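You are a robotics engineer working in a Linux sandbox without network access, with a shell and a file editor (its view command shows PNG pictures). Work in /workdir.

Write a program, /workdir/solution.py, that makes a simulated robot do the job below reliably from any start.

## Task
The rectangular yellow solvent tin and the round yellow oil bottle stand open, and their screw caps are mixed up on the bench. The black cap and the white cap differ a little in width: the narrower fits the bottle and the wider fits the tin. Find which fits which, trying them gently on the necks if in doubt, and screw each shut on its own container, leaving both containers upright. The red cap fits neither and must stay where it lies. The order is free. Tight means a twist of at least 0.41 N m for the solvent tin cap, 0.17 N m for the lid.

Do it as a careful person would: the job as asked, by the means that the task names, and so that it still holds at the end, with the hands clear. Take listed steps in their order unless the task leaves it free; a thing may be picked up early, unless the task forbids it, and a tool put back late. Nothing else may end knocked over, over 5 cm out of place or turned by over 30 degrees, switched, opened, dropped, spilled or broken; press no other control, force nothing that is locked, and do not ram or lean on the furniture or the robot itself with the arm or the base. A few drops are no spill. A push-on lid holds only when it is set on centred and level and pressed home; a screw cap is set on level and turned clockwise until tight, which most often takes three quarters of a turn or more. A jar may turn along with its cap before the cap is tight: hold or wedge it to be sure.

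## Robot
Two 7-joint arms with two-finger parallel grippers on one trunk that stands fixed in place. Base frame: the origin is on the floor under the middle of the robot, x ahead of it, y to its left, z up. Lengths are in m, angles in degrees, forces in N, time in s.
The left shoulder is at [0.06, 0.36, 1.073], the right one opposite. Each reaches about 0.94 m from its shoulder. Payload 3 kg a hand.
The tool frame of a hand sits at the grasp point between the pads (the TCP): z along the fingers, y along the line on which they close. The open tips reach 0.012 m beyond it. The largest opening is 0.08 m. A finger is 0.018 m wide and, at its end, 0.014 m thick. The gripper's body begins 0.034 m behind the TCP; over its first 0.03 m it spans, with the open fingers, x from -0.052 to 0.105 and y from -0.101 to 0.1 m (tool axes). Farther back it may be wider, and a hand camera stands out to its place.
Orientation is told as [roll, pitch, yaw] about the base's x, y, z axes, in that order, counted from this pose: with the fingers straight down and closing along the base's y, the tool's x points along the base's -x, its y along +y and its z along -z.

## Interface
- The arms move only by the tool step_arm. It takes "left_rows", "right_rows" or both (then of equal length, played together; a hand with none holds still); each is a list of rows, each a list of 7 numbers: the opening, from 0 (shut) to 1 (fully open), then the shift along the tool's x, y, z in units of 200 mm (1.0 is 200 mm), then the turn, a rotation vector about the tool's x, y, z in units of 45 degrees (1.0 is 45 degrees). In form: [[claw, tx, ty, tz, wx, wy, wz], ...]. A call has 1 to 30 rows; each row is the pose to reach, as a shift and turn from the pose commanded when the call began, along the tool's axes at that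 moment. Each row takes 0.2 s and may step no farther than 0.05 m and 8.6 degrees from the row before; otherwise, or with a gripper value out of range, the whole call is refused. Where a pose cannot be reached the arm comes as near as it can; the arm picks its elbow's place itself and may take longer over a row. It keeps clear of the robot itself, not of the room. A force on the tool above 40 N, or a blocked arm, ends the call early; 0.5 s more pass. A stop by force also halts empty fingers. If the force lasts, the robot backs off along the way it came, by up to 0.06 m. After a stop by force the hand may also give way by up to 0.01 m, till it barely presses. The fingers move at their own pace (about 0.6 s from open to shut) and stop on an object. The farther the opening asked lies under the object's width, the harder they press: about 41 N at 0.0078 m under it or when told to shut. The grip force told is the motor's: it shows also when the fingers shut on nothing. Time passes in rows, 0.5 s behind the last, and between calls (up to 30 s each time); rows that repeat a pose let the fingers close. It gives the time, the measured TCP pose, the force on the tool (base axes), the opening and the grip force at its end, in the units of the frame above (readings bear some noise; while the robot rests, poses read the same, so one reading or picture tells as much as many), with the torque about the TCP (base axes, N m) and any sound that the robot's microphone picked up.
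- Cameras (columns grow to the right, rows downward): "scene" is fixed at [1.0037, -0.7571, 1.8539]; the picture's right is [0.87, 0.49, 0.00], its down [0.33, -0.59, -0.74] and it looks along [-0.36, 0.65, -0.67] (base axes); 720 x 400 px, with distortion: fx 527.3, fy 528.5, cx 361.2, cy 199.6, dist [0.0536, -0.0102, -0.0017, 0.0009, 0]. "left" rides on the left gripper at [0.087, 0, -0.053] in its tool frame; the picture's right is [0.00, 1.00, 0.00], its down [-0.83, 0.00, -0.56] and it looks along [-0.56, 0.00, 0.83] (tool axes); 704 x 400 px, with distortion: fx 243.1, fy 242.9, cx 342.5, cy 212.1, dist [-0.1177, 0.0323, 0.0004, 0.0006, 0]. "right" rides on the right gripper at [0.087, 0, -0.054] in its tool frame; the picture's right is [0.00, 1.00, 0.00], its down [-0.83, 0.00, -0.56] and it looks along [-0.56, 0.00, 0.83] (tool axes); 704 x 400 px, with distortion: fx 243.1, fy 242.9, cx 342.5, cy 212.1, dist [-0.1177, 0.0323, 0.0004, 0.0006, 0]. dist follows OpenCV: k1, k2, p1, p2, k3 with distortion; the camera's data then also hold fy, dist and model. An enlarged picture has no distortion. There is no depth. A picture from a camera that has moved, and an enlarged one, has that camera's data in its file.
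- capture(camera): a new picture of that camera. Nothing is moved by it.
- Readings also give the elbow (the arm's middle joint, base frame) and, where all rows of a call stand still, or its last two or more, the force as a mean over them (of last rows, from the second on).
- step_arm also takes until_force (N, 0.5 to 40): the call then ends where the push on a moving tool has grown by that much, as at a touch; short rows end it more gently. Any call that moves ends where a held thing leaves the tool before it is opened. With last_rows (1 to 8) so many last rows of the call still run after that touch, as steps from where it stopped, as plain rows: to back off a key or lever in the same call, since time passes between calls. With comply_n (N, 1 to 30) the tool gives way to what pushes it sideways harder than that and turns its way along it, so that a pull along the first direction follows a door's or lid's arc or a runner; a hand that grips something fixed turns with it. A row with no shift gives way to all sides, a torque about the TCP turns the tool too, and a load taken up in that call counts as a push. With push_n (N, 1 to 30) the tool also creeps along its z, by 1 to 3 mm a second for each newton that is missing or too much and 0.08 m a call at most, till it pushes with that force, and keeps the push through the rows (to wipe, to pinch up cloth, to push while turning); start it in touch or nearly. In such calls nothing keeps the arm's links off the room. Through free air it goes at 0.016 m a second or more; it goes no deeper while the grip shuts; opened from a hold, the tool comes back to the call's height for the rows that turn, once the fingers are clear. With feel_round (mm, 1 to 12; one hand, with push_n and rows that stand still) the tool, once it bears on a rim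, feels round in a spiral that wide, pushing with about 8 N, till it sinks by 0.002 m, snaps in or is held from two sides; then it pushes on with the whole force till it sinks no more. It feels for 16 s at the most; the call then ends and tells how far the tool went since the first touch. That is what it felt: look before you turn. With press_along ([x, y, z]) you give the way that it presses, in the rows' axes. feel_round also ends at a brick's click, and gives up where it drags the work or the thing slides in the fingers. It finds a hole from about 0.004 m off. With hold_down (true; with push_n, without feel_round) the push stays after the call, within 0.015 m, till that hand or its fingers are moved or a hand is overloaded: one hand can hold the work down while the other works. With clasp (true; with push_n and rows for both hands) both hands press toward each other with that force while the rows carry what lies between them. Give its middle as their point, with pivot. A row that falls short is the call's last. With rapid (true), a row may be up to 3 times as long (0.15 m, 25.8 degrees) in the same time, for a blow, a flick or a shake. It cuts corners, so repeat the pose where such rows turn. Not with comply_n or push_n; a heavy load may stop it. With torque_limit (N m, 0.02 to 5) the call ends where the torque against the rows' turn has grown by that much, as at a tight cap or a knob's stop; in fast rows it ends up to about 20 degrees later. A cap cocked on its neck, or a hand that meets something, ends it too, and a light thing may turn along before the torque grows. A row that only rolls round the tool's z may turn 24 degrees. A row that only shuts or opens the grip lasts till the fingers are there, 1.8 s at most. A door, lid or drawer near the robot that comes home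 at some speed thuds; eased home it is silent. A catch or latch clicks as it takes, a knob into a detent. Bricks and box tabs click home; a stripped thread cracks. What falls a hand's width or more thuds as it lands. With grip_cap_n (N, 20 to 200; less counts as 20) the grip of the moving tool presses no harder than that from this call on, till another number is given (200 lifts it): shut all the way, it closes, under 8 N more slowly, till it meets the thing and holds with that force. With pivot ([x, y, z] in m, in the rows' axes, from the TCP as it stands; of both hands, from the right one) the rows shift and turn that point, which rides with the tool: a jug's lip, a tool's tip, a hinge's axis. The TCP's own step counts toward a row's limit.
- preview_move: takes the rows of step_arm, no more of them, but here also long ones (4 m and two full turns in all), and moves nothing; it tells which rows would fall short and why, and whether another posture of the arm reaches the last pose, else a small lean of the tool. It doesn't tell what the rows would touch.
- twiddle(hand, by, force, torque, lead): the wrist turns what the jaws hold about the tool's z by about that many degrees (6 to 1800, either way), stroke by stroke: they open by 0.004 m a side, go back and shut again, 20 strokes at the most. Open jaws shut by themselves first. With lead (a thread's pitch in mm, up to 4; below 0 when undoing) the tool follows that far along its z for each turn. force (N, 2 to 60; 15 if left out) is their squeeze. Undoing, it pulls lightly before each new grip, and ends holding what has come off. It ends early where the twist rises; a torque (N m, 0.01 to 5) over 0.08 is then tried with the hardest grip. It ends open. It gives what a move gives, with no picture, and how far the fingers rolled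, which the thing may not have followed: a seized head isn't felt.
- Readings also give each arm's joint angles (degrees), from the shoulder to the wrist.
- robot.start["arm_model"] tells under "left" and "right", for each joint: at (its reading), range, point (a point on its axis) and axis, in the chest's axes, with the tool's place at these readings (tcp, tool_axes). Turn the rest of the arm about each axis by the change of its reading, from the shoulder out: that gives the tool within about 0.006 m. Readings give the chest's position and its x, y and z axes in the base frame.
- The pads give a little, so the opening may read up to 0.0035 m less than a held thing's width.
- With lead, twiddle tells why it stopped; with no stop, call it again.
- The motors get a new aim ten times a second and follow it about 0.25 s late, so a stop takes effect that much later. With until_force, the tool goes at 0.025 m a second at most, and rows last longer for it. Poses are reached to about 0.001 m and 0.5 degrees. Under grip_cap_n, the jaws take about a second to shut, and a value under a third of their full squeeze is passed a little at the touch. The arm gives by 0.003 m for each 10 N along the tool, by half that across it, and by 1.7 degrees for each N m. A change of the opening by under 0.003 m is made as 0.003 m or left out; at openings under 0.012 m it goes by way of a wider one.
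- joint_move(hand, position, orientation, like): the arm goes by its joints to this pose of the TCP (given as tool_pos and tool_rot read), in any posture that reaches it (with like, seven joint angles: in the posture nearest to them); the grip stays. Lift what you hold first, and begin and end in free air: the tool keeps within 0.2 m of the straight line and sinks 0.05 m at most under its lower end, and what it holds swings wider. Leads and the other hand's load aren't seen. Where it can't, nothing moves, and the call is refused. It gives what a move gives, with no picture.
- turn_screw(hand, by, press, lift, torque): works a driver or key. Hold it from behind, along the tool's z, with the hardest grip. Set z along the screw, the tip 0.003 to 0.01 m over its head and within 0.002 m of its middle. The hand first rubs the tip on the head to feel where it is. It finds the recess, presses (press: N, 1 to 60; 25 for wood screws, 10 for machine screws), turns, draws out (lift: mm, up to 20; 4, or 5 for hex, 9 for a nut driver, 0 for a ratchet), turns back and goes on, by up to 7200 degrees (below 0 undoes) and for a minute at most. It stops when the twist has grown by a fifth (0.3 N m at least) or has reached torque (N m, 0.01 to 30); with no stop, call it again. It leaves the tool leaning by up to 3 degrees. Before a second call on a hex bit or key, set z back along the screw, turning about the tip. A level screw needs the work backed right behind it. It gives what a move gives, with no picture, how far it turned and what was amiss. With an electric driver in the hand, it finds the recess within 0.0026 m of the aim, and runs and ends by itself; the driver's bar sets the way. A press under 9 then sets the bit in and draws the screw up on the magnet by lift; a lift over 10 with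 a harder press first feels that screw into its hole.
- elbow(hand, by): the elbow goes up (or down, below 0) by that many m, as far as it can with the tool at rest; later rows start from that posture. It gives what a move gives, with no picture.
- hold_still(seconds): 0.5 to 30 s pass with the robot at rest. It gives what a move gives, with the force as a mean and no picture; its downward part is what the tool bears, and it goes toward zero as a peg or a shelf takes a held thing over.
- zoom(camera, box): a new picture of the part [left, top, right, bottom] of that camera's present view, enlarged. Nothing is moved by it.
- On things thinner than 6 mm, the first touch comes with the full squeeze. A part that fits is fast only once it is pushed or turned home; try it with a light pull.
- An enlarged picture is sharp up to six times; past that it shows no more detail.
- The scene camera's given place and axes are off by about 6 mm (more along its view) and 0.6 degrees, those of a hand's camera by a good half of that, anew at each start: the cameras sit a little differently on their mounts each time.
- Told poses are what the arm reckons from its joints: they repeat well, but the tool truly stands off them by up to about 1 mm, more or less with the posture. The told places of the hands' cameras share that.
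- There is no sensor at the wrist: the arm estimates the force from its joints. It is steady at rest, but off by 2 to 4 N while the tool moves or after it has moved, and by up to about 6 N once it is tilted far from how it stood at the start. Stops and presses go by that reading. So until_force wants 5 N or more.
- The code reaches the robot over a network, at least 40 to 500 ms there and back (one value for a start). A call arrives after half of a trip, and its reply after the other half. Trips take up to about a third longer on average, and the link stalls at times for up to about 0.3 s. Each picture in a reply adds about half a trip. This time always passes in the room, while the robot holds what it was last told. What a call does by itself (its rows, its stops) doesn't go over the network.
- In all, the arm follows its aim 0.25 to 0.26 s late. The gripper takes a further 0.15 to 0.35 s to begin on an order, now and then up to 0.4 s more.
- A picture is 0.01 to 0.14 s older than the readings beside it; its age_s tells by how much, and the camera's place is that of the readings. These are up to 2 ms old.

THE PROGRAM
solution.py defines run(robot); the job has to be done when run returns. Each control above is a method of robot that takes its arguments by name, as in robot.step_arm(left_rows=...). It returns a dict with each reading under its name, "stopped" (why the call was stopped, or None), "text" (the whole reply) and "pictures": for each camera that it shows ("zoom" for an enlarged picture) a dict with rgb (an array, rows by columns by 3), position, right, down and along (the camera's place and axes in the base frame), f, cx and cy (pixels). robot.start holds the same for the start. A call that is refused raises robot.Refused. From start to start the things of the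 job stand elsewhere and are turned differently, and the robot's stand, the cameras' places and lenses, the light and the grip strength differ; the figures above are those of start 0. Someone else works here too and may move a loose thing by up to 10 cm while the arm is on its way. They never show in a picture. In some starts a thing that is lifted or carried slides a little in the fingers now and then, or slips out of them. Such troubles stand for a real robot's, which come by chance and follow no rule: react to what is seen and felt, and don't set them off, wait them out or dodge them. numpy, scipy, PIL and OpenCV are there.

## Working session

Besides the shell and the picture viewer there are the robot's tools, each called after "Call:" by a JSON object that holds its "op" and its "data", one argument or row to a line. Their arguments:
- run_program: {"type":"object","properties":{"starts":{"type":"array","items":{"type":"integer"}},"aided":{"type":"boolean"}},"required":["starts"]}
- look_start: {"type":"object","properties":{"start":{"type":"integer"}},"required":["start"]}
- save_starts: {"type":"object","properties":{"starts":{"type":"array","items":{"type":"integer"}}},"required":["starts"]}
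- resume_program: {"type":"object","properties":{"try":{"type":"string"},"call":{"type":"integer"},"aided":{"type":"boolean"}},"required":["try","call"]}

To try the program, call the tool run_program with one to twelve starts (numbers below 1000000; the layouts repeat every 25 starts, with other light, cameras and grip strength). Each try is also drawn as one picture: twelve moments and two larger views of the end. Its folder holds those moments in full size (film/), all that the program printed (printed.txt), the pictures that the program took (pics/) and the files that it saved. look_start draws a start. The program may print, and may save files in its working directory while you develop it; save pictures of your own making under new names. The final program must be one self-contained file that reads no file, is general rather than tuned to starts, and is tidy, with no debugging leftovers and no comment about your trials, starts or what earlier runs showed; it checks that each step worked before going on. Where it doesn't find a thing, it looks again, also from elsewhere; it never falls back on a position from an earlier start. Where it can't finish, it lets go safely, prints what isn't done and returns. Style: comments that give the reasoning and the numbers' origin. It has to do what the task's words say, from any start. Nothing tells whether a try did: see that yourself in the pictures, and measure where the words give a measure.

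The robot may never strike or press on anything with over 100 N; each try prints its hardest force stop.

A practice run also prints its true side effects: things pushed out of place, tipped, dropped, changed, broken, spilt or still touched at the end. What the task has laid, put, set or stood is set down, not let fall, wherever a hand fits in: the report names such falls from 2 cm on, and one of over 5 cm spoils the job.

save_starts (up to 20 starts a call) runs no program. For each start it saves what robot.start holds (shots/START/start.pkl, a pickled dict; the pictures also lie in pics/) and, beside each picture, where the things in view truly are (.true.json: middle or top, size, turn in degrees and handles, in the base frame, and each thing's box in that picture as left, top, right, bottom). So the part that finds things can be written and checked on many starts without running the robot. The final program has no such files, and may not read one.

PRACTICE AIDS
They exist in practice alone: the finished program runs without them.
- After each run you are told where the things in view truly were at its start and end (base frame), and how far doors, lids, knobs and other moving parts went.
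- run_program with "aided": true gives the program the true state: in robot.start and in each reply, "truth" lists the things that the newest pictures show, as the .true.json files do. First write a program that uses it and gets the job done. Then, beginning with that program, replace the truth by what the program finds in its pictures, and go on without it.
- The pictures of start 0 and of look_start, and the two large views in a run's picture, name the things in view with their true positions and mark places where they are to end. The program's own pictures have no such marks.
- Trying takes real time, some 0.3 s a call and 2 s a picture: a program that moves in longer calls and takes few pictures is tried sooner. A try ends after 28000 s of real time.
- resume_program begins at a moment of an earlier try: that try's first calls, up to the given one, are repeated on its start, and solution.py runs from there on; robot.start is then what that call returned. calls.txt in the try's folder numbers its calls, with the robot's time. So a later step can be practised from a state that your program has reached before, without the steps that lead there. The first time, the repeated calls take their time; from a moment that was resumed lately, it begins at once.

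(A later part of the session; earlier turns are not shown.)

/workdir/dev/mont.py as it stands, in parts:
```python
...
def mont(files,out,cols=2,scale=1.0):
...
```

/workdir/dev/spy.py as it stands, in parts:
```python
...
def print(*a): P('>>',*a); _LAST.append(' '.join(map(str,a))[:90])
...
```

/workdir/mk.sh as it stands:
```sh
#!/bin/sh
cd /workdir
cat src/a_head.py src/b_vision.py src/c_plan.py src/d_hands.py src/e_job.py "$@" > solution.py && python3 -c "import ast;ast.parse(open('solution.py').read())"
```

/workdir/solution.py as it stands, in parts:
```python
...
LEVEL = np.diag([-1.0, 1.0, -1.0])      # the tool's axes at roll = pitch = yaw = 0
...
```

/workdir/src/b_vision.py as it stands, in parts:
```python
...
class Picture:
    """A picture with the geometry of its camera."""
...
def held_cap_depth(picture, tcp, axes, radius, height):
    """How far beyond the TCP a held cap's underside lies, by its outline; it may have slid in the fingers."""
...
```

Call:
{"op": "run_program", "data": {
  "starts": [1000,1001,1002,1003,1004,1005,1006,1007,1008,1009,1010,1011],
  "aided": false
}}

```text
start 1000: the program ran to its end; ended at 645 s after 363 calls; force stops 0; side effects: none; picture: runs/044_start1000/film.png
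truly, at the start (base frame, m): yellow solvent tin middle [0.745, 0.043, 0.951], turned 165.0 degrees; lemon oil bottle middle [0.737, -0.18, 0.934], turned -175.0 degrees; small glass jar middle [0.71, -0.35, 0.895], turned -90.0 degrees; lid middle [0.67, 0.137, 0.871], turned -90.0 degrees
truly, at the end (base frame, m): yellow solvent tin middle [0.746, 0.043, 0.951], turned 166.0 degrees; lemon oil bottle middle [0.755, -0.202, 0.934], turned -177.0 degrees; small glass jar middle [0.71, -0.35, 0.895], turned -90.0 degrees; lid middle [0.755, -0.202, 1.003], turned -77.0 degrees; spare pickup middle [0.735, -0.45, 0.868], turned -98.0 degrees
the black cap is 29.6 mm wide and goes on the bottle, the white cap is 32.5 mm wide and goes on the tin
Both containers are shut tight and in their places.

start 1001: the program ran to its end; ended at 681 s after 370 calls; force stops 0; side effects: none; picture: runs/044_start1001/film.png
truly, at the start (base frame, m): yellow solvent tin middle [0.655, 0.149, 0.951], turned -113.0 degrees; lemon oil bottle middle [0.809, -0.229, 0.934], turned 131.0 degrees; solvent tin cap middle [0.7, -0.16, 0.867], turned -90.0 degrees; lid middle [0.7, 0.26, 0.868], turned -90.0 degrees; small glass jar middle [0.71, -0.4, 0.895], turned -90.0 degrees; lid middle [0.67, 0.04, 0.871], turned -90.0 degrees
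truly, at the end (base frame, m): yellow solvent tin middle [0.655, 0.148, 0.951], turned -113.0 degrees; lemon oil bottle middle [0.814, -0.227, 0.934], turned 131.0 degrees; solvent tin cap middle [0.666, 0.173, 1.041], turned -39.0 degrees; small glass jar middle [0.71, -0.4, 0.895], turned -90.0 degrees; spare pickup middle [0.735, -0.5, 0.868], turned -98.0 degrees; lid middle [0.814, -0.227, 1.003], turned -46.0 degrees
truly, parts that move: second tool chest drawer slides from 0 (shut) to 375 (open) mm: 0 at the start, 0 to 0 on the way, 0 at the end; third tool chest drawer slides from 0 (shut) to 375 (open) mm: 0 at the start, 0 to 0 on the way, 0 at the end; fourth tool chest drawer slides from 0 (shut) to 375 (open) mm: 0 at the start, 0 to 0 on the way, 0 at the end; soldering station switch turns from -14 (shut) to 14 (open) degrees: -14 at the start, -14 to -14 on the way, -14 at the end
the black cap is 29.6 mm wide and goes on the bottle, the white cap is 32.4 mm wide and goes on the tin
Both containers are shut tight and in their places.

start 1002: the program ran to its end; ended at 660 s after 363 calls; force stops 0; side effects: none; picture: runs/044_start1002/film.png
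truly, at the start (base frame, m): yellow solvent tin middle [0.71, 0.245, 0.951], turned -123.0 degrees; lemon oil bottle middle [0.814, -0.085, 0.934], turned -81.0 degrees; lid middle [0.7, 0.371, 0.868], turned -90.0 degrees; solvent tin cap middle [0.7, -0.049, 0.867], turned -90.0 degrees; lid middle [0.67, 0.151, 0.871], turned -90.0 degrees
truly, at the end (base frame, m): yellow solvent tin middle [0.71, 0.246, 0.951], turned -124.0 degrees; lemon oil bottle middle [0.819, -0.086, 0.934], turned -87.0 degrees; solvent tin cap middle [0.725, 0.268, 1.042], turned -103.0 degrees; small glass jar middle [0.71, -0.4, 0.895], turned -90.0 degrees; spare pickup middle [0.735, -0.5, 0.868], turned -98.0 degrees
the black cap is 29.5 mm wide and goes on the bottle, the white cap is 32.4 mm wide and goes on the tin
Both containers are shut tight and in their places.

start 1003: the program ran to its end; ended at 663 s after 377 calls; force stops 0; side effects: none; picture: runs/044_start1003/film.png
truly, at the start (base frame, m): yellow solvent tin middle [0.784, 0.063, 0.951], turned -106.0 degrees; lemon oil bottle middle [0.622, -0.193, 0.934], turned 43.0 degrees; solvent tin cap middle [0.7, -0.299, 0.867], turned -90.0 degrees; small glass jar middle [0.71, -0.45, 0.895], turned -90.0 degrees; lid middle [0.67, -0.099, 0.871], turned -90.0 degrees; lid middle [0.7, 0.121, 0.868], turned -90.0 degrees
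truly, at the end (base frame, m): yellow solvent tin middle [0.787, 0.062, 0.951], turned -104.0 degrees; lemon oil bottle middle [0.621, -0.193, 0.934], turned 44.0 degrees; lid middle [0.621, -0.193, 1.003], turned -29.0 degrees; small glass jar middle [0.71, -0.45, 0.895], turned -90.0 degrees; spare pickup middle [0.736, -0.549, 0.868], turned -98.0 degrees
the black cap is 29.5 mm wide and goes on the bottle, the white cap is 32.3 mm wide and goes on the tin
Both containers are shut tight and in their places.

start 1004: the program ran to its end; ended at 695 s after 356 calls; force stops 0; side effects: none; picture: runs/044_start1004/film.png
truly, at the start (base frame, m): yellow solvent tin middle [0.81, 0.087, 0.951], turned -88.0 degrees; lemon oil bottle middle [0.753, -0.023, 0.934], turned -100.0 degrees; solvent tin cap middle [0.7, -0.171, 0.867], turned -90.0 degrees; lid middle [0.7, 0.249, 0.868], turned -90.0 degrees; small glass jar middle [0.71, -0.4, 0.895], turned -90.0 degrees; lid middle [0.67, 0.029, 0.871], turned -90.0 degrees
truly, at the end (base frame, m): yellow solvent tin middle [0.816, 0.087, 0.951], turned -88.0 degrees; lemon oil bottle middle [0.753, -0.024, 0.934], turned -101.0 degrees; small glass jar middle [0.71, -0.4, 0.895], turned -90.0 degrees; spare pickup middle [0.735, -0.5, 0.868], turned -98.0 degrees
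the black cap is 29.5 mm wide and goes on the bottle, the white cap is 32.4 mm wide and goes on the tin
Both containers are shut tight and in their places.

start 1005: the program ran to its end; ended at 1698 s after 890 calls; force stops 0; side effects: none; picture: runs/044_start1005/film.png
truly, at the start (base frame, m): yellow solvent tin middle [0.811, 0.15, 0.951], turned 64.0 degrees; lemon oil bottle middle [0.867, 0.023, 0.934], turned 53.0 degrees; solvent tin cap middle [0.75, -0.134, 0.867], turned -90.0 degrees; lid middle [0.75, 0.286, 0.868], turned -90.0 degrees; lid middle [0.72, 0.066, 0.871], turned -90.0 degrees
truly, at the end (base frame, m): yellow solvent tin middle [0.808, 0.151, 0.951], turned 64.0 degrees; lemon oil bottle middle [0.865, 0.026, 0.934], turned 46.0 degrees; small glass jar middle [0.76, -0.45, 0.895], turned -90.0 degrees
truly, parts that move: third tool chest drawer slides from 0 (shut) to 375 (open) mm: 0 at the start, 0 to 0 on the way, 0 at the end; fourth tool chest drawer slides from 0 (shut) to 375 (open) mm: 0 at the start, 0 to 0 on the way, 0 at the end; tilt disc screw turns from 0 (shut) to 360 (open) degrees: 0 at the start, 0 to 0 on the way, 0 at the end; tilt disc screw turns from 0 (shut) to 360 (open) degrees: 0 at the start, 0 to 0 on the way, 0 at the end; tilt disc screw turns from 0 (shut) to 360 (open) degrees: 0 at the start, 0 to 0 on the way, 0 at the end
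the black cap is 29.6 mm wide and goes on the bottle, the white cap is 32.5 mm wide and goes on the tin
Starting over: something has slipped out of the fingers
Starting over: something has slipped out of the fingers
Starting over: something has slipped out of the fingers
Starting over: the cap did not go onto the tin
Starting over: the tin seems to have been moved
Both containers are shut tight and in their places.

start 1006: the program ran to its end; ended at 746 s after 383 calls; force stops 0; side effects: none; picture: runs/044_start1006/film.png
truly, at the start (base frame, m): yellow solvent tin middle [0.719, 0.023, 0.951], turned 15.0 degrees; lemon oil bottle middle [0.76, -0.253, 0.934], turned -178.0 degrees; lid middle [0.65, 0.214, 0.868], turned -90.0 degrees; lid middle [0.62, -0.006, 0.871], turned -90.0 degrees; small glass jar middle [0.66, -0.35, 0.895], turned -90.0 degrees; solvent tin cap middle [0.65, -0.206, 0.867], turned -90.0 degrees; brown canvas cloth middle [0.898, 0.273, 0.866], its own corners [[0.866, 0.355, 0.866], [0.85, 0.205, 0.866], [0.928, 0.193, 0.866], [0.942, 0.341, 0.866]], 100% lying open
truly, at the end (base frame, m): yellow solvent tin middle [0.718, 0.022, 0.951], turned 14.0 degrees; lemon oil bottle middle [0.765, -0.251, 0.934], turned 180.0 degrees; small glass jar middle [0.66, -0.35, 0.895], turned -90.0 degrees; spare pickup middle [0.685, -0.45, 0.868], turned -98.0 degrees; lid middle [0.765, -0.251, 1.003], turned -78.0 degrees; spare pickup middle [0.745, -0.541, 0.868], turned -78.0 degrees
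truly, parts that move: soldering station switch turns from -14 (shut) to 14 (open) degrees: -14 at the start, -14 to -14 on the way, -14 at the end; heat dial turns from 0 (shut) to 240 (open) degrees: 0 at the start, 0 to 0 on the way, 0 at the end
the black cap is 29.6 mm wide and goes on the bottle, the white cap is 32.4 mm wide and goes on the tin
Starting over: the black seems to have been moved
Both containers are shut tight and in their places.

start 1007: the program ran to its end; ended at 798 s after 388 calls; force stops 0; side effects: none; picture: runs/044_start1007/film.png
truly, at the start (base frame, m): yellow solvent tin middle [0.768, 0.428, 0.951], turned -16.0 degrees; lemon oil bottle middle [0.718, -0.048, 0.934], turned 115.0 degrees; lid middle [0.72, 0.07, 0.871], turned -90.0 degrees; solvent tin cap middle [0.75, -0.13, 0.867], turned -90.0 degrees
truly, at the end (base frame, m): yellow solvent tin middle [0.769, 0.409, 0.951], turned -16.0 degrees; lemon oil bottle middle [0.723, -0.046, 0.934], turned 115.0 degrees; solvent tin cap middle [0.743, 0.416, 1.041], turned 134.0 degrees; small glass jar middle [0.76, -0.4, 0.895], turned -90.0 degrees
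truly, parts that move: kitchen scale tare button slides from 0 (shut) to 2 (open) mm: -0 at the start, -0 to -0 on the way, -0 at the end; third tool chest drawer slides from 0 (shut) to 375 (open) mm: 0 at the start, 0 to 0 on the way, 0 at the end; fourth tool chest drawer slides from 0 (shut) to 375 (open) mm: 0 at the start, 0 to 0 on the way, 0 at the end
the black cap is 29.5 mm wide and goes on the bottle, the white cap is 32.4 mm wide and goes on the tin
Both containers are shut tight and in their places.

start 1008: the program ran to its end; ended at 766 s after 372 calls; force stops 0; side effects: none; picture: runs/044_start1008/film.png
truly, at the start (base frame, m): yellow solvent tin middle [0.752, 0.467, 0.951], turned 20.0 degrees; lemon oil bottle middle [0.75, 0.111, 0.934], turned -3.0 degrees; solvent tin cap middle [0.7, -0.069, 0.867], turned -90.0 degrees; lid middle [0.67, 0.131, 0.871], turned -90.0 degrees; lid middle [0.7, 0.351, 0.868], turned -90.0 degrees
truly, at the end (base frame, m): yellow solvent tin middle [0.752, 0.467, 0.951], turned 20.0 degrees; lemon oil bottle middle [0.748, 0.109, 0.934], turned -10.0 degrees; solvent tin cap middle [0.727, 0.457, 1.041], turned -54.0 degrees; small glass jar middle [0.71, -0.4, 0.895], turned -90.0 degrees; spare pickup middle [0.736, -0.499, 0.868], turned -98.0 degrees
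truly, parts that move: kitchen scale tare button slides from 0 (shut) to 2 (open) mm: -0 at the start, -0 to -0 on the way, -0 at the end
the black cap is 29.6 mm wide and goes on the bottle, the white cap is 32.4 mm wide and goes on the tin
Both containers are shut tight and in their places.

start 1009: the program ran to its end; ended at 779 s after 410 calls; force stops 0; side effects: none; picture: runs/044_start1009/film.png
truly, at the start (base frame, m): yellow solvent tin middle [0.777, -0.056, 0.951], turned -78.0 degrees; lemon oil bottle middle [0.633, -0.026, 0.934], turned -62.0 degrees; small glass jar middle [0.71, -0.4, 0.895], turned -90.0 degrees; solvent tin cap middle [0.7, -0.129, 0.867], turned -90.0 degrees; lid middle [0.67, 0.071, 0.871], turned -90.0 degrees; lid middle [0.7, 0.291, 0.868], turned -90.0 degrees
truly, at the end (base frame, m): yellow solvent tin middle [0.777, -0.054, 0.951], turned -77.0 degrees; lemon oil bottle middle [0.632, -0.026, 0.934], turned -61.0 degrees; small glass jar middle [0.71, -0.4, 0.895], turned -90.0 degrees; spare pickup middle [0.735, -0.5, 0.868], turned -98.0 degrees
the black cap is 29.6 mm wide and goes on the bottle, the white cap is 32.4 mm wide and goes on the tin
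Starting over: something has slipped out of the fingers
Starting over: something has slipped out of the fingers
Both containers are shut tight and in their places.

start 1010: the program ran to its end; ended at 865 s after 446 calls; force stops 0; side effects: none; picture: runs/044_start1010/film.png
truly, at the start (base frame, m): yellow solvent tin middle [0.692, 0.152, 0.951], turned 151.0 degrees; lemon oil bottle middle [0.787, -0.112, 0.934], turned 23.0 degrees; lid middle [0.713, 0.27, 0.868], turned -90.0 degrees; solvent tin cap middle [0.713, -0.15, 0.867], turned -90.0 degrees
truly, at the end (base frame, m): yellow solvent tin middle [0.692, 0.151, 0.951], turned 151.0 degrees; lemon oil bottle middle [0.792, -0.113, 0.934], turned 25.0 degrees; solvent tin cap middle [0.716, 0.138, 1.041], turned 123.0 degrees; small glass jar middle [0.76, -0.35, 0.895], turned -90.0 degrees
truly, parts that move: second tool chest drawer slides from 0 (shut) to 375 (open) mm: 0 at the start, 0 to 0 on the way, 0 at the end; third tool chest drawer slides from 0 (shut) to 375 (open) mm: 0 at the start, 0 to 0 on the way, 0 at the end; fourth tool chest drawer slides from 0 (shut) to 375 (open) mm: 0 at the start, 0 to 0 on the way, 0 at the end
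the black cap is 29.6 mm wide and goes on the bottle, the white cap is 32.5 mm wide and goes on the tin
Starting over: the tin seems to have been moved
Both containers are shut tight and in their places.

start 1011: the program ran to its end; ended at 821 s after 397 calls; force stops 0; side effects: none; picture: runs/044_start1011/film.png
truly, at the start (base frame, m): yellow solvent tin middle [0.663, -0.024, 0.951], turned 178.0 degrees; lemon oil bottle middle [0.712, -0.23, 0.934], turned -48.0 degrees; solvent tin cap middle [0.7, -0.307, 0.867], turned -90.0 degrees; small glass jar middle [0.71, -0.45, 0.895], turned -90.0 degrees; lid middle [0.7, 0.113, 0.868], turned -90.0 degrees; lid middle [0.67, -0.107, 0.871], turned -90.0 degrees; spare pickup middle [0.735, -0.55, 0.868], turned -98.0 degrees
truly, at the end (base frame, m): yellow solvent tin middle [0.664, -0.025, 0.951], turned 179.0 degrees; lemon oil bottle middle [0.711, -0.23, 0.934], turned -46.0 degrees; lid middle [0.711, -0.23, 1.003], turned 15.0 degrees; small glass jar middle [0.71, -0.45, 0.895], turned -90.0 degrees; spare pickup middle [0.735, -0.55, 0.868], turned -98.0 degrees
truly, parts that move: tilt disc screw turns from 0 (shut) to 360 (open) degrees: 0 at the start, 0 to 0 on the way, 0 at the end
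the black cap is 29.6 mm wide and goes on the bottle, the white cap is 32.3 mm wide and goes on the tin
Both containers are shut tight and in their places.
```

```bash
cd /workdir; ls runs/044_start1005 runs/044_start1005/film; cat mont.py; python3 -c "
from PIL import Image
import glob
for f in sorted(glob.glob('runs/044_start1005/film/*'))+['runs/044_start1005/film.png']: print(f, Image.open(f).size if f.endswith(('png','jpg')) else '')"; cat runs/044_start1005/printed.txt
```

```text
runs/044_start1005:
calls.txt
film
film.png
pics
printed.txt
solution.py

runs/044_start1005/film:
00_0s.png
01_38s.png
02_126s.png
03_183s.png
04_260s.png
05_419s.png
06_587s.png
07_890s.png
08_1040s.png
09_1216s.png
10_1495s.png
11_1698s.png
import sys,numpy as np,cv2
def mont(files,out,cols=2,scale=1.0):
    ims=[cv2.imread(f) if isinstance(f,str) else f for f in files]
    h=max(i.shape[0] for i in ims); w=max(i.shape[1] for i in ims)
    rows=(len(ims)+cols-1)//cols
    M=np.zeros((rows*h,cols*w,3),np.uint8)
    for k,i in enumerate(ims):
        M[(k//cols)*h:(k//cols)*h+i.shape[0],(k%cols)*w:(k%cols)*w+i.shape[1]]=i
    if scale!=1: M=cv2.resize(M,None,fx=scale,fy=scale,interpolation=cv2.INTER_AREA if scale<1 else cv2.INTER_CUBIC)
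    cv2.imwrite(out,M)
if __name__=='__main__':
    mont(sys.argv[4:],sys.argv[1],int(sys.argv[2]),float(sys.argv[3]))
runs/044_start1005/film/00_0s.png (640, 400)
runs/044_start1005/film/01_38s.png (640, 400)
runs/044_start1005/film/02_126s.png (640, 400)
runs/044_start1005/film/03_183s.png (640, 400)
runs/044_start1005/film/04_260s.png (640, 400)
runs/044_start1005/film/05_419s.png (640, 400)
runs/044_start1005/film/06_587s.png (640, 400)
runs/044_start1005/film/07_890s.png (640, 400)
runs/044_start1005/film/08_1040s.png (640, 400)
runs/044_start1005/film/09_1216s.png (640, 400)
runs/044_start1005/film/10_1495s.png (640, 400)
runs/044_start1005/film/11_1698s.png (640, 400)
runs/044_start1005/film.png (1280, 1000)
the black cap is 29.6 mm wide and goes on the bottle, the white cap is 32.5 mm wide and goes on the tin
Starting over: something has slipped out of the fingers
Starting over: something has slipped out of the fingers
Starting over: something has slipped out of the fingers
Starting over: the cap did not go onto the tin
Starting over: the tin seems to have been moved
Both containers are shut tight and in their places.
```

View /workdir/runs/044_start1005/film.png

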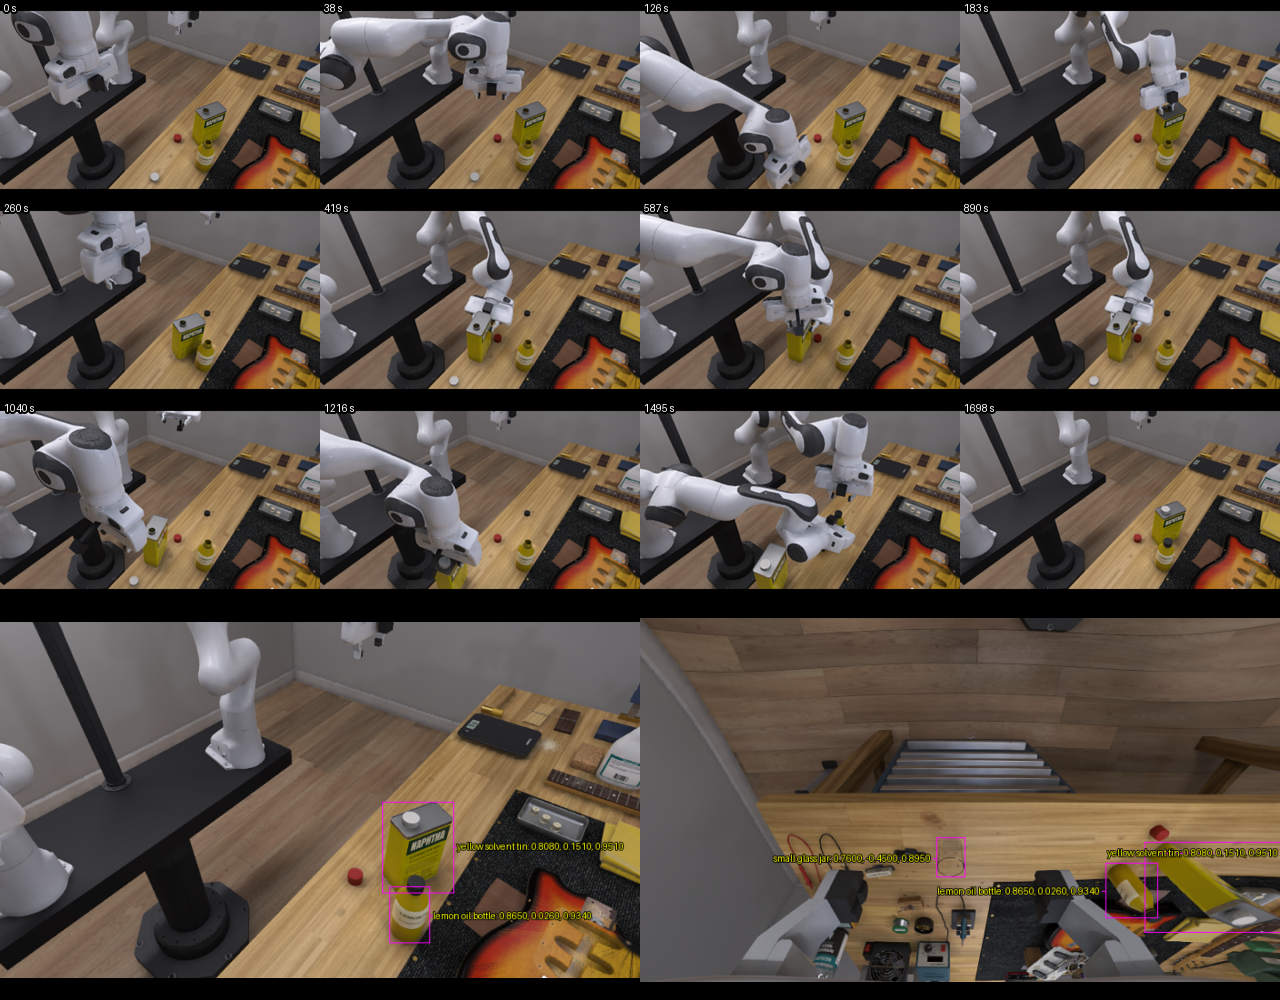

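```bash
cd /workdir; python3 - <<'EOF'
import cv2,glob,numpy as np
from mont import mont
ims=[]
for s in range(1000,1012):
    f=sorted(glob.glob(f'runs/044_start{s}/film/*'))[-1]
    im=cv2.imread(f); cv2.putText(im,str(s),(5,30),0,1,(255,255,255),2); ims.append(im)
mont(ims,'/tmp/ends.png',3,1.0)
EOF
awk '$1+0>=0' runs/044_start1005/calls.txt | cut -c1-150 | sed -n '1,3p'; grep -n "" runs/044_start1005/calls.txt | awk -F'[ :]+' '{print}' | cut -c1-130 | sed -n '205,262p'
```

```text
1 2.3 s step_arm
2 2.6 s capture
3 3.1 s capture
205:205 459.9 s zoom
206:206 462.9 s step_arm
207:207 463.2 s zoom
208:208 467.9 s step_arm
209:209 468.3 s zoom
210:210 471.3 s step_arm
211:211 471.6 s zoom
212:212 476.9 s step_arm
213:213 478.5 s joint_move
214:214 494.0 s joint_move
215:215 497.9 s step_arm
216:216 498.2 s capture
217:217 499.0 s zoom
218:218 500.5 s step_arm
219:219 504.5 s step_arm
220:220 504.9 s zoom
221:221 508.0 s step_arm
222:222 508.3 s zoom
223:223 511.2 s step_arm
224:224 511.5 s zoom
225:225 513.6 s step_arm
226:226 516.4 s step_arm
227:227 516.7 s zoom
228:228 526.0 s step_arm
229:229 528.0 s step_arm
230:230 532.5 s step_arm
231:231 532.8 s capture
232:232 533.6 s zoom
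233:233 535.2 s step_arm
234:234 542.7 s step_arm
235:235 543.0 s zoom
236:236 546.5 s step_arm
237:237 547.6 s step_arm
238:238 549.6 s step_arm
239:239 552.2 s step_arm
240:240 557.4 s step_arm
241:241 558.7 s step_arm
242:242 559.6 s step_arm
243:243 560.0 s zoom
244:244 560.7 s zoom
245:245 562.7 s step_arm
246:246 563.7 s step_arm
247:247 565.3 s step_arm
248:248 566.9 s step_arm
249:249 567.9 s step_arm
250:250 568.9 s step_arm
251:251 569.9 s step_arm
252:252 571.0 s step_arm
253:253 572.0 s step_arm
254:254 573.0 s step_arm
255:255 574.6 s step_arm
256:256 576.2 s step_arm
257:257 577.3 s step_arm
258:258 578.3 s step_arm
259:259 579.3 s step_arm
260:260 580.4 s step_arm
261:261 581.4 s step_arm
262:262 582.4 s step_arm
```

View /tmp/ends.png

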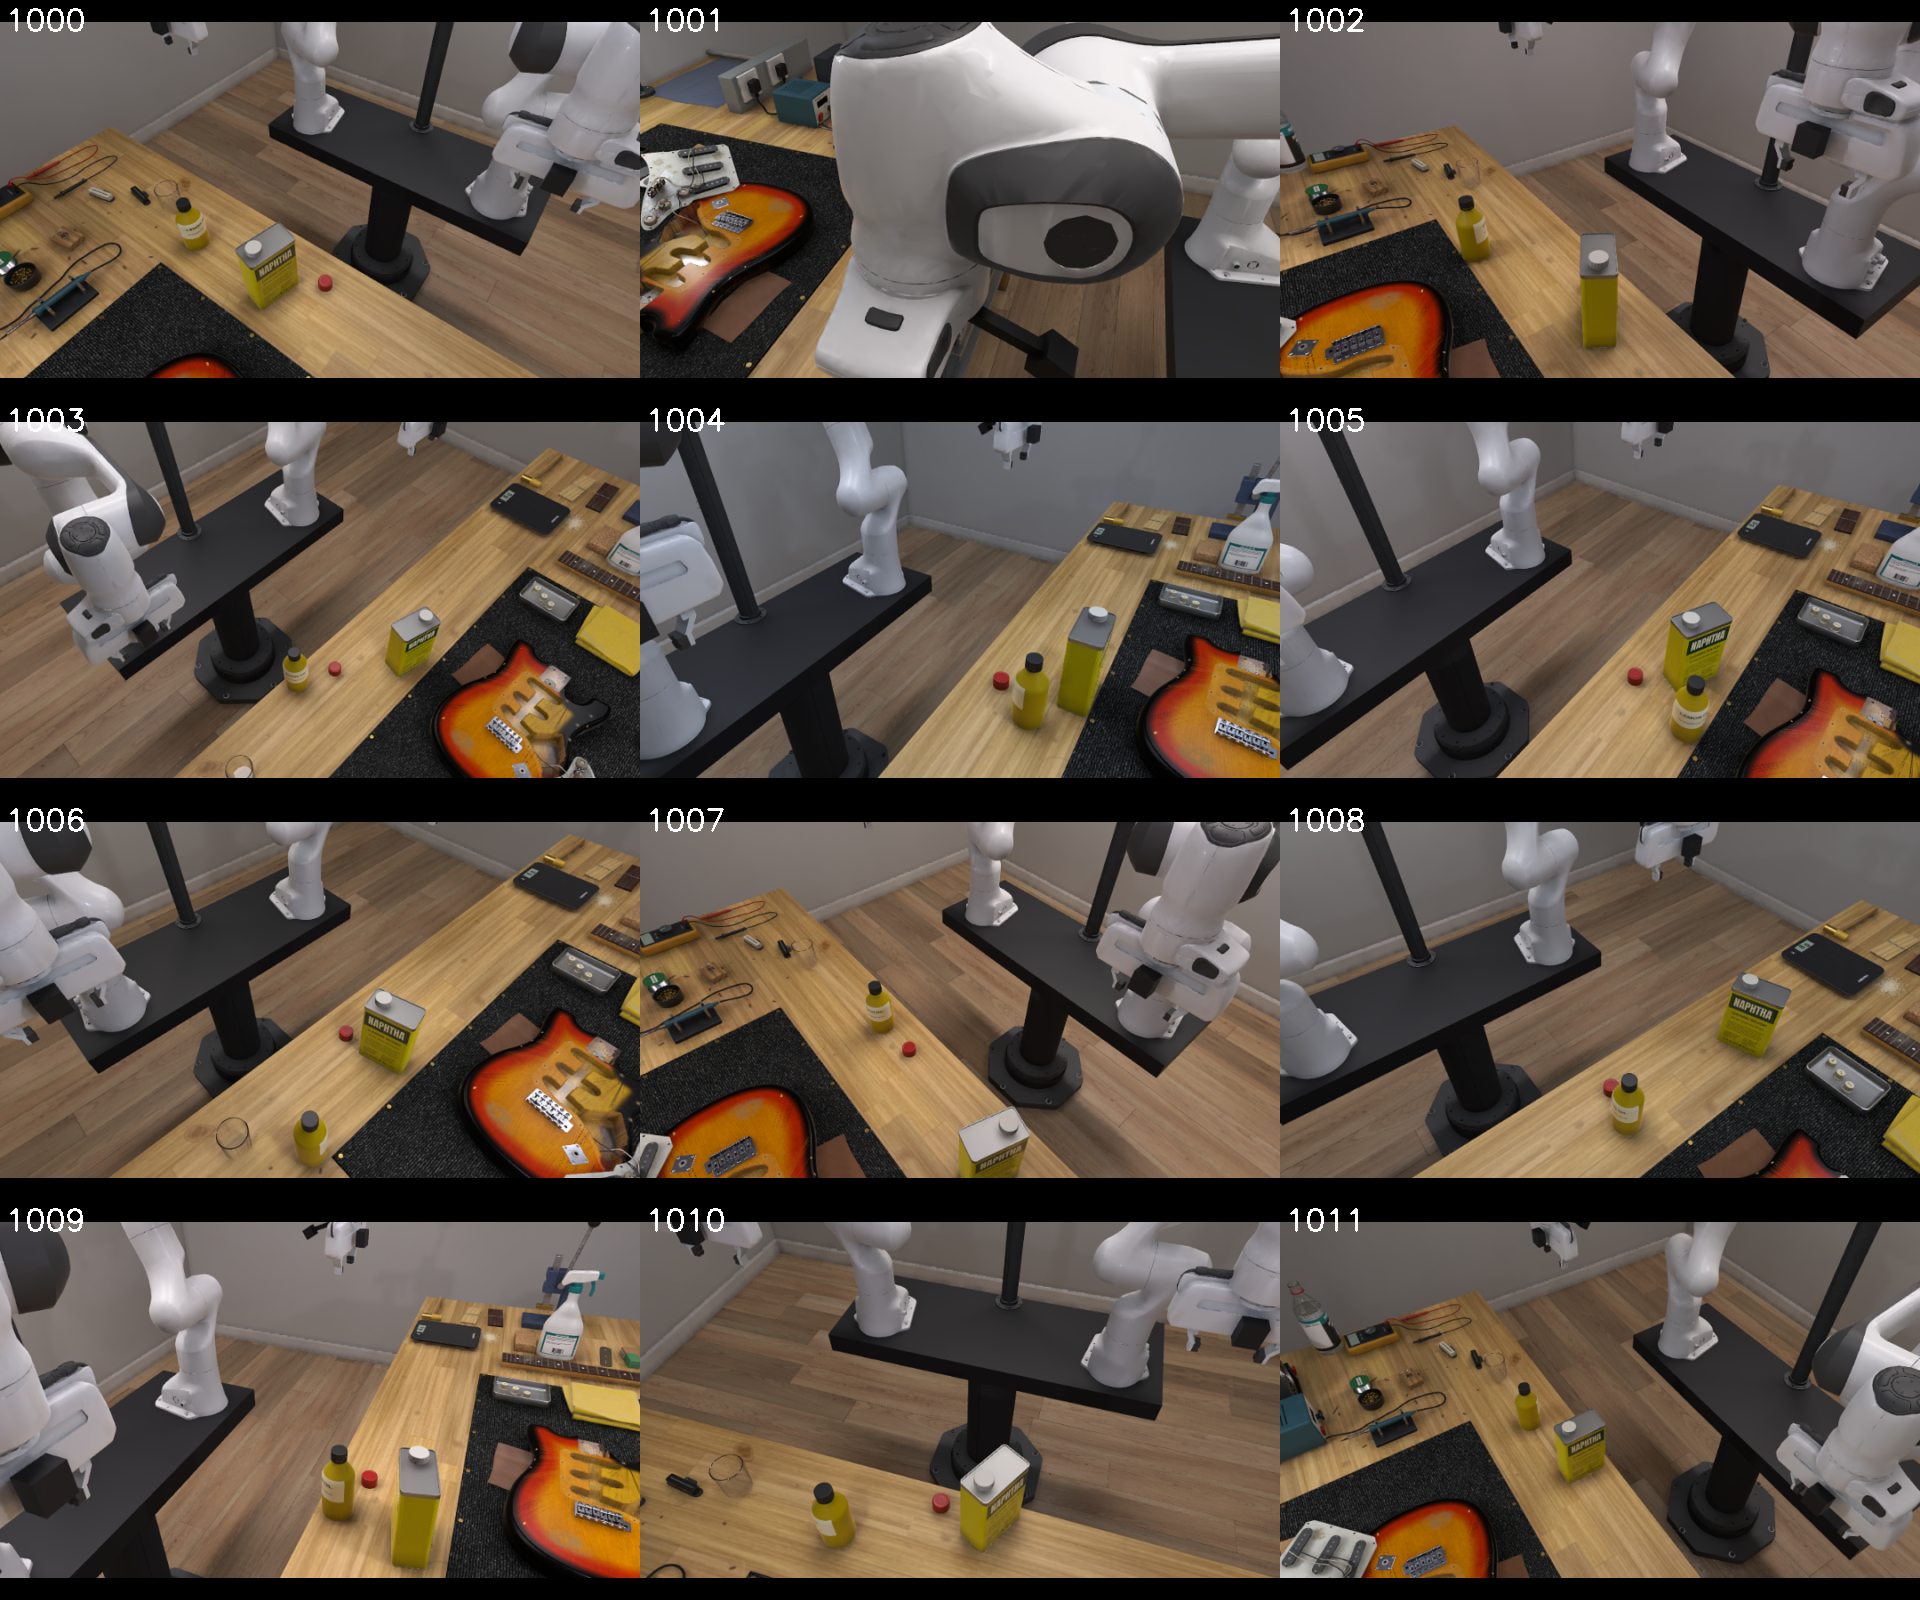

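```bash
cd /workdir; ls runs/044_start1005/pics | grep png | tr '\n' ' '; echo; grep -n -v step_arm runs/044_start1005/calls.txt | cut -d: -f2 | awk '$1>190 && $1<620' | tr '\n' ';'
```

```text
000_left.png 000_right.png 000_scene.png 002_left.png 003_right.png 006_left.png 007_right.png 013_zoom.png 015_zoom.png 018_zoom.png 024_zoom.png 026_zoom.png 029_zoom.png 034_zoom.png 038_zoom.png 042_left.png 043_right.png 046_left.png 047_right.png 053_right.png 054_zoom.png 075_left.png 076_right.png 078_left.png 079_right.png 085_left.png 086_zoom.png 104_left.png 105_right.png 107_left.png 108_right.png 111_left.png 112_right.png 114_left.png 115_right.png 122_left.png 123_zoom.png 140_left.png 141_right.png 143_left.png 144_right.png 146_left.png 147_right.png 150_left.png 151_right.png 156_left.png 157_zoom.png 171_left.png 172_right.png 175_left.png 176_right.png 181_right.png 182_zoom.png 186_zoom.png 188_zoom.png 190_zoom.png 193_zoom.png 198_right.png 199_zoom.png 202_zoom.png 216_zoom.png 224_left.png 225_right.png 227_left.png 228_right.png 231_left.png 232_right.png 234_left.png 235_right.png 240_zoom.png 242_zoom.png 245_zoom.png 247_zoom.png 253_right.png 254_zoom.png 257_zoom.png 259_zoom.png 261_zoom.png 264_zoom.png 269_right.png 270_zoom.png 273_zoom.png 282_zoom.png 283_zoom.png 539_zoom.png 547_left.png 548_right.png 550_left.png 551_right.png 555_zoom.png 557_zoom.png 559_zoom.png 561_zoom.png 566_right.png 567_zoom.png 584_left.png 585_right.png 587_left.png 588_right.png 593_right.png 594_zoom.png 597_zoom.png 599_zoom.png 601_zoom.png 605_zoom.png 609_right.png 610_zoom.png 613_zoom.png 622_zoom.png 623_zoom.png 687_left.png 688_right.png 690_left.png 691_right.png 695_right.png 709_left.png 710_right.png 712_left.png 713_right.png 719_left.png 720_zoom.png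 735_left.png 736_right.png 738_left.png 739_right.png 744_left.png 749_left.png 750_right.png 752_left.png 753_right.png 758_left.png 759_zoom.png 762_zoom.png 764_zoom.png 767_zoom.png 771_zoom.png 776_left.png 777_zoom.png 780_zoom.png 790_zoom.png 791_zoom.png 859_left.png 860_right.png 862_left.png 863_right.png 868_left.png 886_left.png 887_right.png 890_left.png 891_right.png 895_right.png 909_left.png 910_right.png 912_left.png 913_right.png 915_left.png 916_right.png 918_left.png 919_right.png 921_left.png 922_right.png 924_left.png 925_right.png 930_left.png 943_left.png 944_right.png 946_left.png 947_right.png 
191 433.9 s capture;193 437.6 s capture;194 438.1 s capture;196 443.4 s capture;197 443.8 s capture;199 447.0 s capture;200 447.5 s capture;203 456.4 s joint_move;205 459.9 s zoom;207 463.2 s zoom;209 468.3 s zoom;211 471.6 s zoom;213 478.5 s joint_move;214 494.0 s joint_move;216 498.2 s capture;217 499.0 s zoom;220 504.9 s zoom;222 508.3 s zoom;224 511.5 s zoom;227 516.7 s zoom;231 532.8 s capture;232 533.6 s zoom;235 543.0 s zoom;243 560.0 s zoom;244 560.7 s zoom;492 883.4 s zoom;497 898.6 s joint_move;499 901.9 s capture;500 902.3 s capture;502 906.0 s capture;503 906.5 s capture;507 917.4 s zoom;509 921.5 s zoom;511 926.7 s zoom;513 930.0 s zoom;515 937.3 s joint_move;517 972.1 s capture;518 972.9 s zoom;534 1004.9 s capture;535 1005.4 s capture;537 1009.0 s capture;538 1009.6 s capture;541 1020.0 s joint_move;543 1024.0 s capture;544 1024.8 s zoom;547 1030.9 s zoom;549 1034.3 s zoom;551 1037.6 s zoom;554 1043.0 s zoom;558 1056.3 s capture;559 1057.1 s zoom;562 1066.7 s zoom;571 1082.9 s zoom;572 1083.7 s zoom;
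```

```bash
cd /workdir/runs/044_start1005/pics; python3 ../../../mont.py /tmp/m.png 3 0.75 240_zoom.png 242_zoom.png 245_zoom.png 264_zoom.png 270_zoom.png 273_zoom.png 282_zoom.png 283_zoom.png 539_zoom.png 613_zoom.png 622_zoom.png 623_zoom.png
```

```text
(no output)
```

View /tmp/m.png

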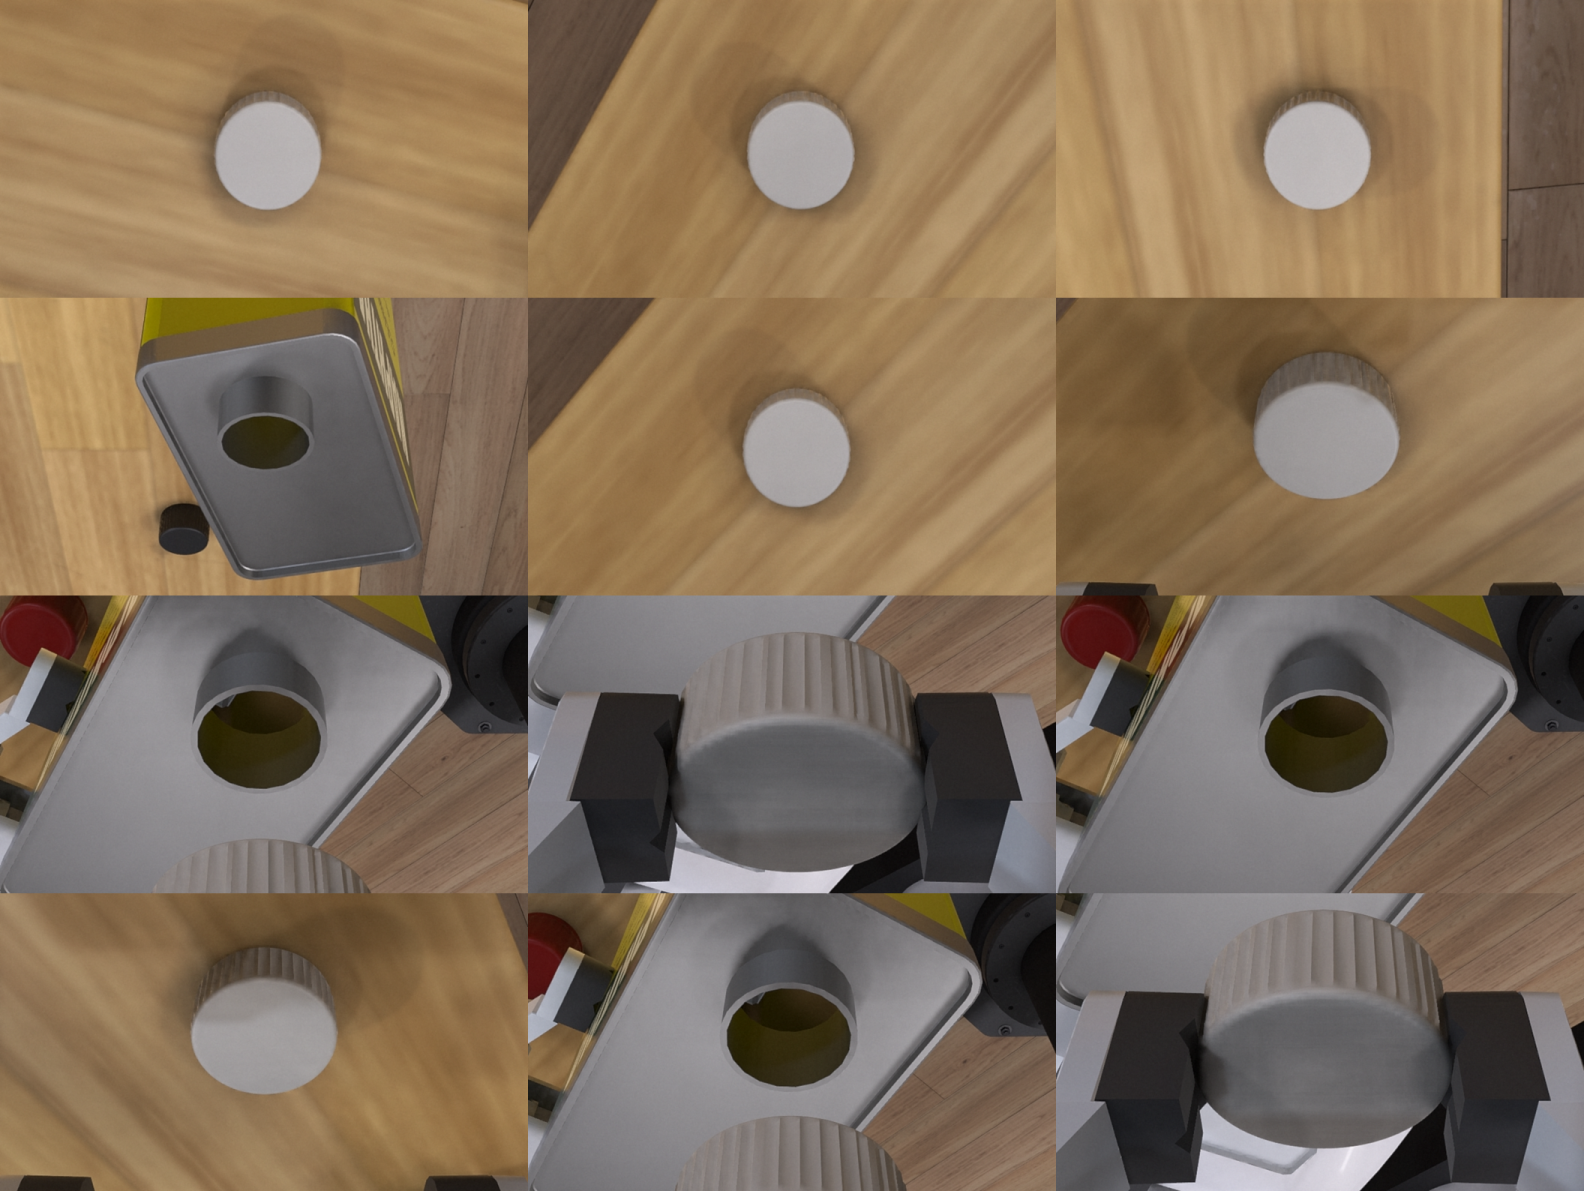

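```bash
cd /workdir; cp solution.py dev/final_044.py; cat > dev/probe.py <<'EOF'


# ===== DEV
def run(robot):
    np.set_printoptions(precision=2,suppress=True,linewidth=200)
    r=robot.start
    print(r['text'][:1200])
    o=robot.capture(camera='right')
    p=np.array(o['right_tool_pos']); R=Rotation.from_euler('xyz',o['right_tool_rot'],degrees=True).as_matrix()@LEVEL
    print(p*1000,o['right_tool_rot'],o['right_opening'])
    for t in o['truth']:
        if 'tin' in t['name']: print({k:v for k,v in t.items() if k!='box'},(np.array(t['centre'])-p)@R*1000)
EOF
./mk.sh dev/probe.py; sed -n '243,262p' runs/044_start1005/calls.txt | tr '\n' ';'
```

```text
243 560.0 s zoom;244 560.7 s zoom;245 562.7 s step_arm;246 563.7 s step_arm;247 565.3 s step_arm;248 566.9 s step_arm;249 567.9 s step_arm;250 568.9 s step_arm;251 569.9 s step_arm;252 571.0 s step_arm;253 572.0 s step_arm;254 573.0 s step_arm;255 574.6 s step_arm;256 576.2 s step_arm;257 577.3 s step_arm;258 578.3 s step_arm;259 579.3 s step_arm;260 580.4 s step_arm;261 581.4 s step_arm;262 582.4 s step_arm;
```

Call:
{"op": "resume_program", "data": {
  "try": "runs/044_start1005",
  "call": 244,
  "aided": true
}}

```text
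start 1005: the program crashed; ended at 562 s after 1 calls; force stops 0; side effects: solvent tin was pushed out of place; solvent tin is still touched; solvent tin/cap is still touched; picture: runs/045_start1005/film.png
truly, at the start (base frame, m): yellow solvent tin middle [0.811, 0.15, 0.951], turned 64.0 degrees; lemon oil bottle middle [0.867, 0.023, 0.934], turned 53.0 degrees; solvent tin cap middle [0.75, -0.134, 0.867], turned -90.0 degrees; lid middle [0.75, 0.286, 0.868], turned -90.0 degrees; lid middle [0.72, 0.066, 0.871], turned -90.0 degrees
truly, at the end (base frame, m): yellow solvent tin middle [0.691, -0.025, 0.951], turned 104.0 degrees; lemon oil bottle middle [0.867, 0.023, 0.934], turned 53.0 degrees; solvent tin cap middle [0.695, -0.051, 1.09], turned 155.0 degrees; lid middle [0.72, 0.066, 0.871], turned -90.0 degrees; lid middle [0.75, 0.286, 0.868], turned -90.0 degrees; brown canvas cloth middle [0.998, 0.173, 0.866], its own corners [[0.966, 0.255, 0.866], [0.95, 0.105, 0.866], [1.028, 0.093, 0.866], [1.042, 0.241, 0.866]], 100% lying open
truly, parts that move: top tool chest drawer slides from 0 (shut) to 375 (open) mm: 0 at the start, 0 to 0 on the way, 0 at the end; second tool chest drawer slides from 0 (shut) to 375 (open) mm: 0 at the start, 0 to 0 on the way, 0 at the end; third tool chest drawer slides from 0 (shut) to 375 (open) mm: 0 at the start, 0 to 0 on the way, 0 at the end; fourth tool chest drawer slides from 0 (shut) to 375 (open) mm: 0 at the start, 0 to 0 on the way, 0 at the end
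4.05 times; it has an f, cx and cy of its own
Traceback (most recent call last):
  File "solution.py", line 1643, in run
    p=np.array(o['right_tool_pos']); R=Rotation.from_euler('xyz',o['right_tool_rot'],degrees=True).as_matrix()@LEVEL
               ~^^^^^^^^^^^^^^^^^^
KeyError: 'right_tool_pos'
```

```bash
cd /workdir; cat > dev/probe.py <<'EOF'


# ===== DEV
def run(robot):
    np.set_printoptions(precision=2,suppress=True,linewidth=200)
    zoom=Picture(robot.start['pictures']['zoom'])
    o=robot.hold_still(seconds=0.5)
    p=np.array(o['right_tool_pos']); R=Rotation.from_euler('xyz',o['right_tool_rot'],degrees=True).as_matrix()@LEVEL
    print(p*1000,o['right_tool_rot'],o['right_opening'],o['right_ft_force'])
    print('depth',held_cap_depth(zoom,p,R,0.0165,0.014))
    c=robot.capture(camera='right')
    for t in c['truth']:
        if 'tin' in t['name']: print({k:v for k,v in t.items() if k!='box'},(np.array(t['centre'])-p)@R*1000)
EOF
./mk.sh dev/probe.py
```

```text
(no output)
```

Call:
{"op": "resume_program", "data": {
  "try": "runs/044_start1005",
  "call": 244,
  "aided": true
}}

```text
start 1005: the program ran to its end; ended at 563 s after 2 calls; force stops 0; side effects: solvent tin was pushed out of place; solvent tin is still touched; solvent tin/cap is still touched; picture: runs/046_start1005/film.png
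truly, at the start (base frame, m): yellow solvent tin middle [0.811, 0.15, 0.951], turned 64.0 degrees; lemon oil bottle middle [0.867, 0.023, 0.934], turned 53.0 degrees; solvent tin cap middle [0.75, -0.134, 0.867], turned -90.0 degrees; lid middle [0.75, 0.286, 0.868], turned -90.0 degrees; lid middle [0.72, 0.066, 0.871], turned -90.0 degrees
truly, at the end (base frame, m): yellow solvent tin middle [0.691, -0.025, 0.951], turned 104.0 degrees; lemon oil bottle middle [0.867, 0.023, 0.934], turned 53.0 degrees; solvent tin cap middle [0.695, -0.051, 1.09], turned 155.0 degrees; lid middle [0.72, 0.066, 0.871], turned -90.0 degrees; lid middle [0.75, 0.286, 0.868], turned -90.0 degrees; brown canvas cloth middle [0.998, 0.173, 0.866], its own corners [[0.966, 0.255, 0.866], [0.95, 0.105, 0.866], [1.028, 0.093, 0.866], [1.042, 0.241, 0.866]], 100% lying open
[ 696.1  -51.4 1097.2] [-0.3, 0.0, 134.2] 0.0319 [-0.2, 0.0, 0.1]
depth 0.014800000000000018
{'name': 'yellow solvent tin', 'centre': [0.691, -0.025, 0.952], 'size': [0.111, 0.061, 0.183], 'yaw': 104.0, 'tilt': 0, 'foot_top_z': [0.86, 1.043]} [-22.48 -13.99 145.28]
{'name': 'solvent tin cap', 'centre': [0.695, -0.051, 1.09], 'size': [0.033, 0.033, 0.014], 'yaw': 155.0, 'tilt': 0, 'foot_top_z': [1.083, 1.097]} [-1.05  0.55  7.2 ]
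```

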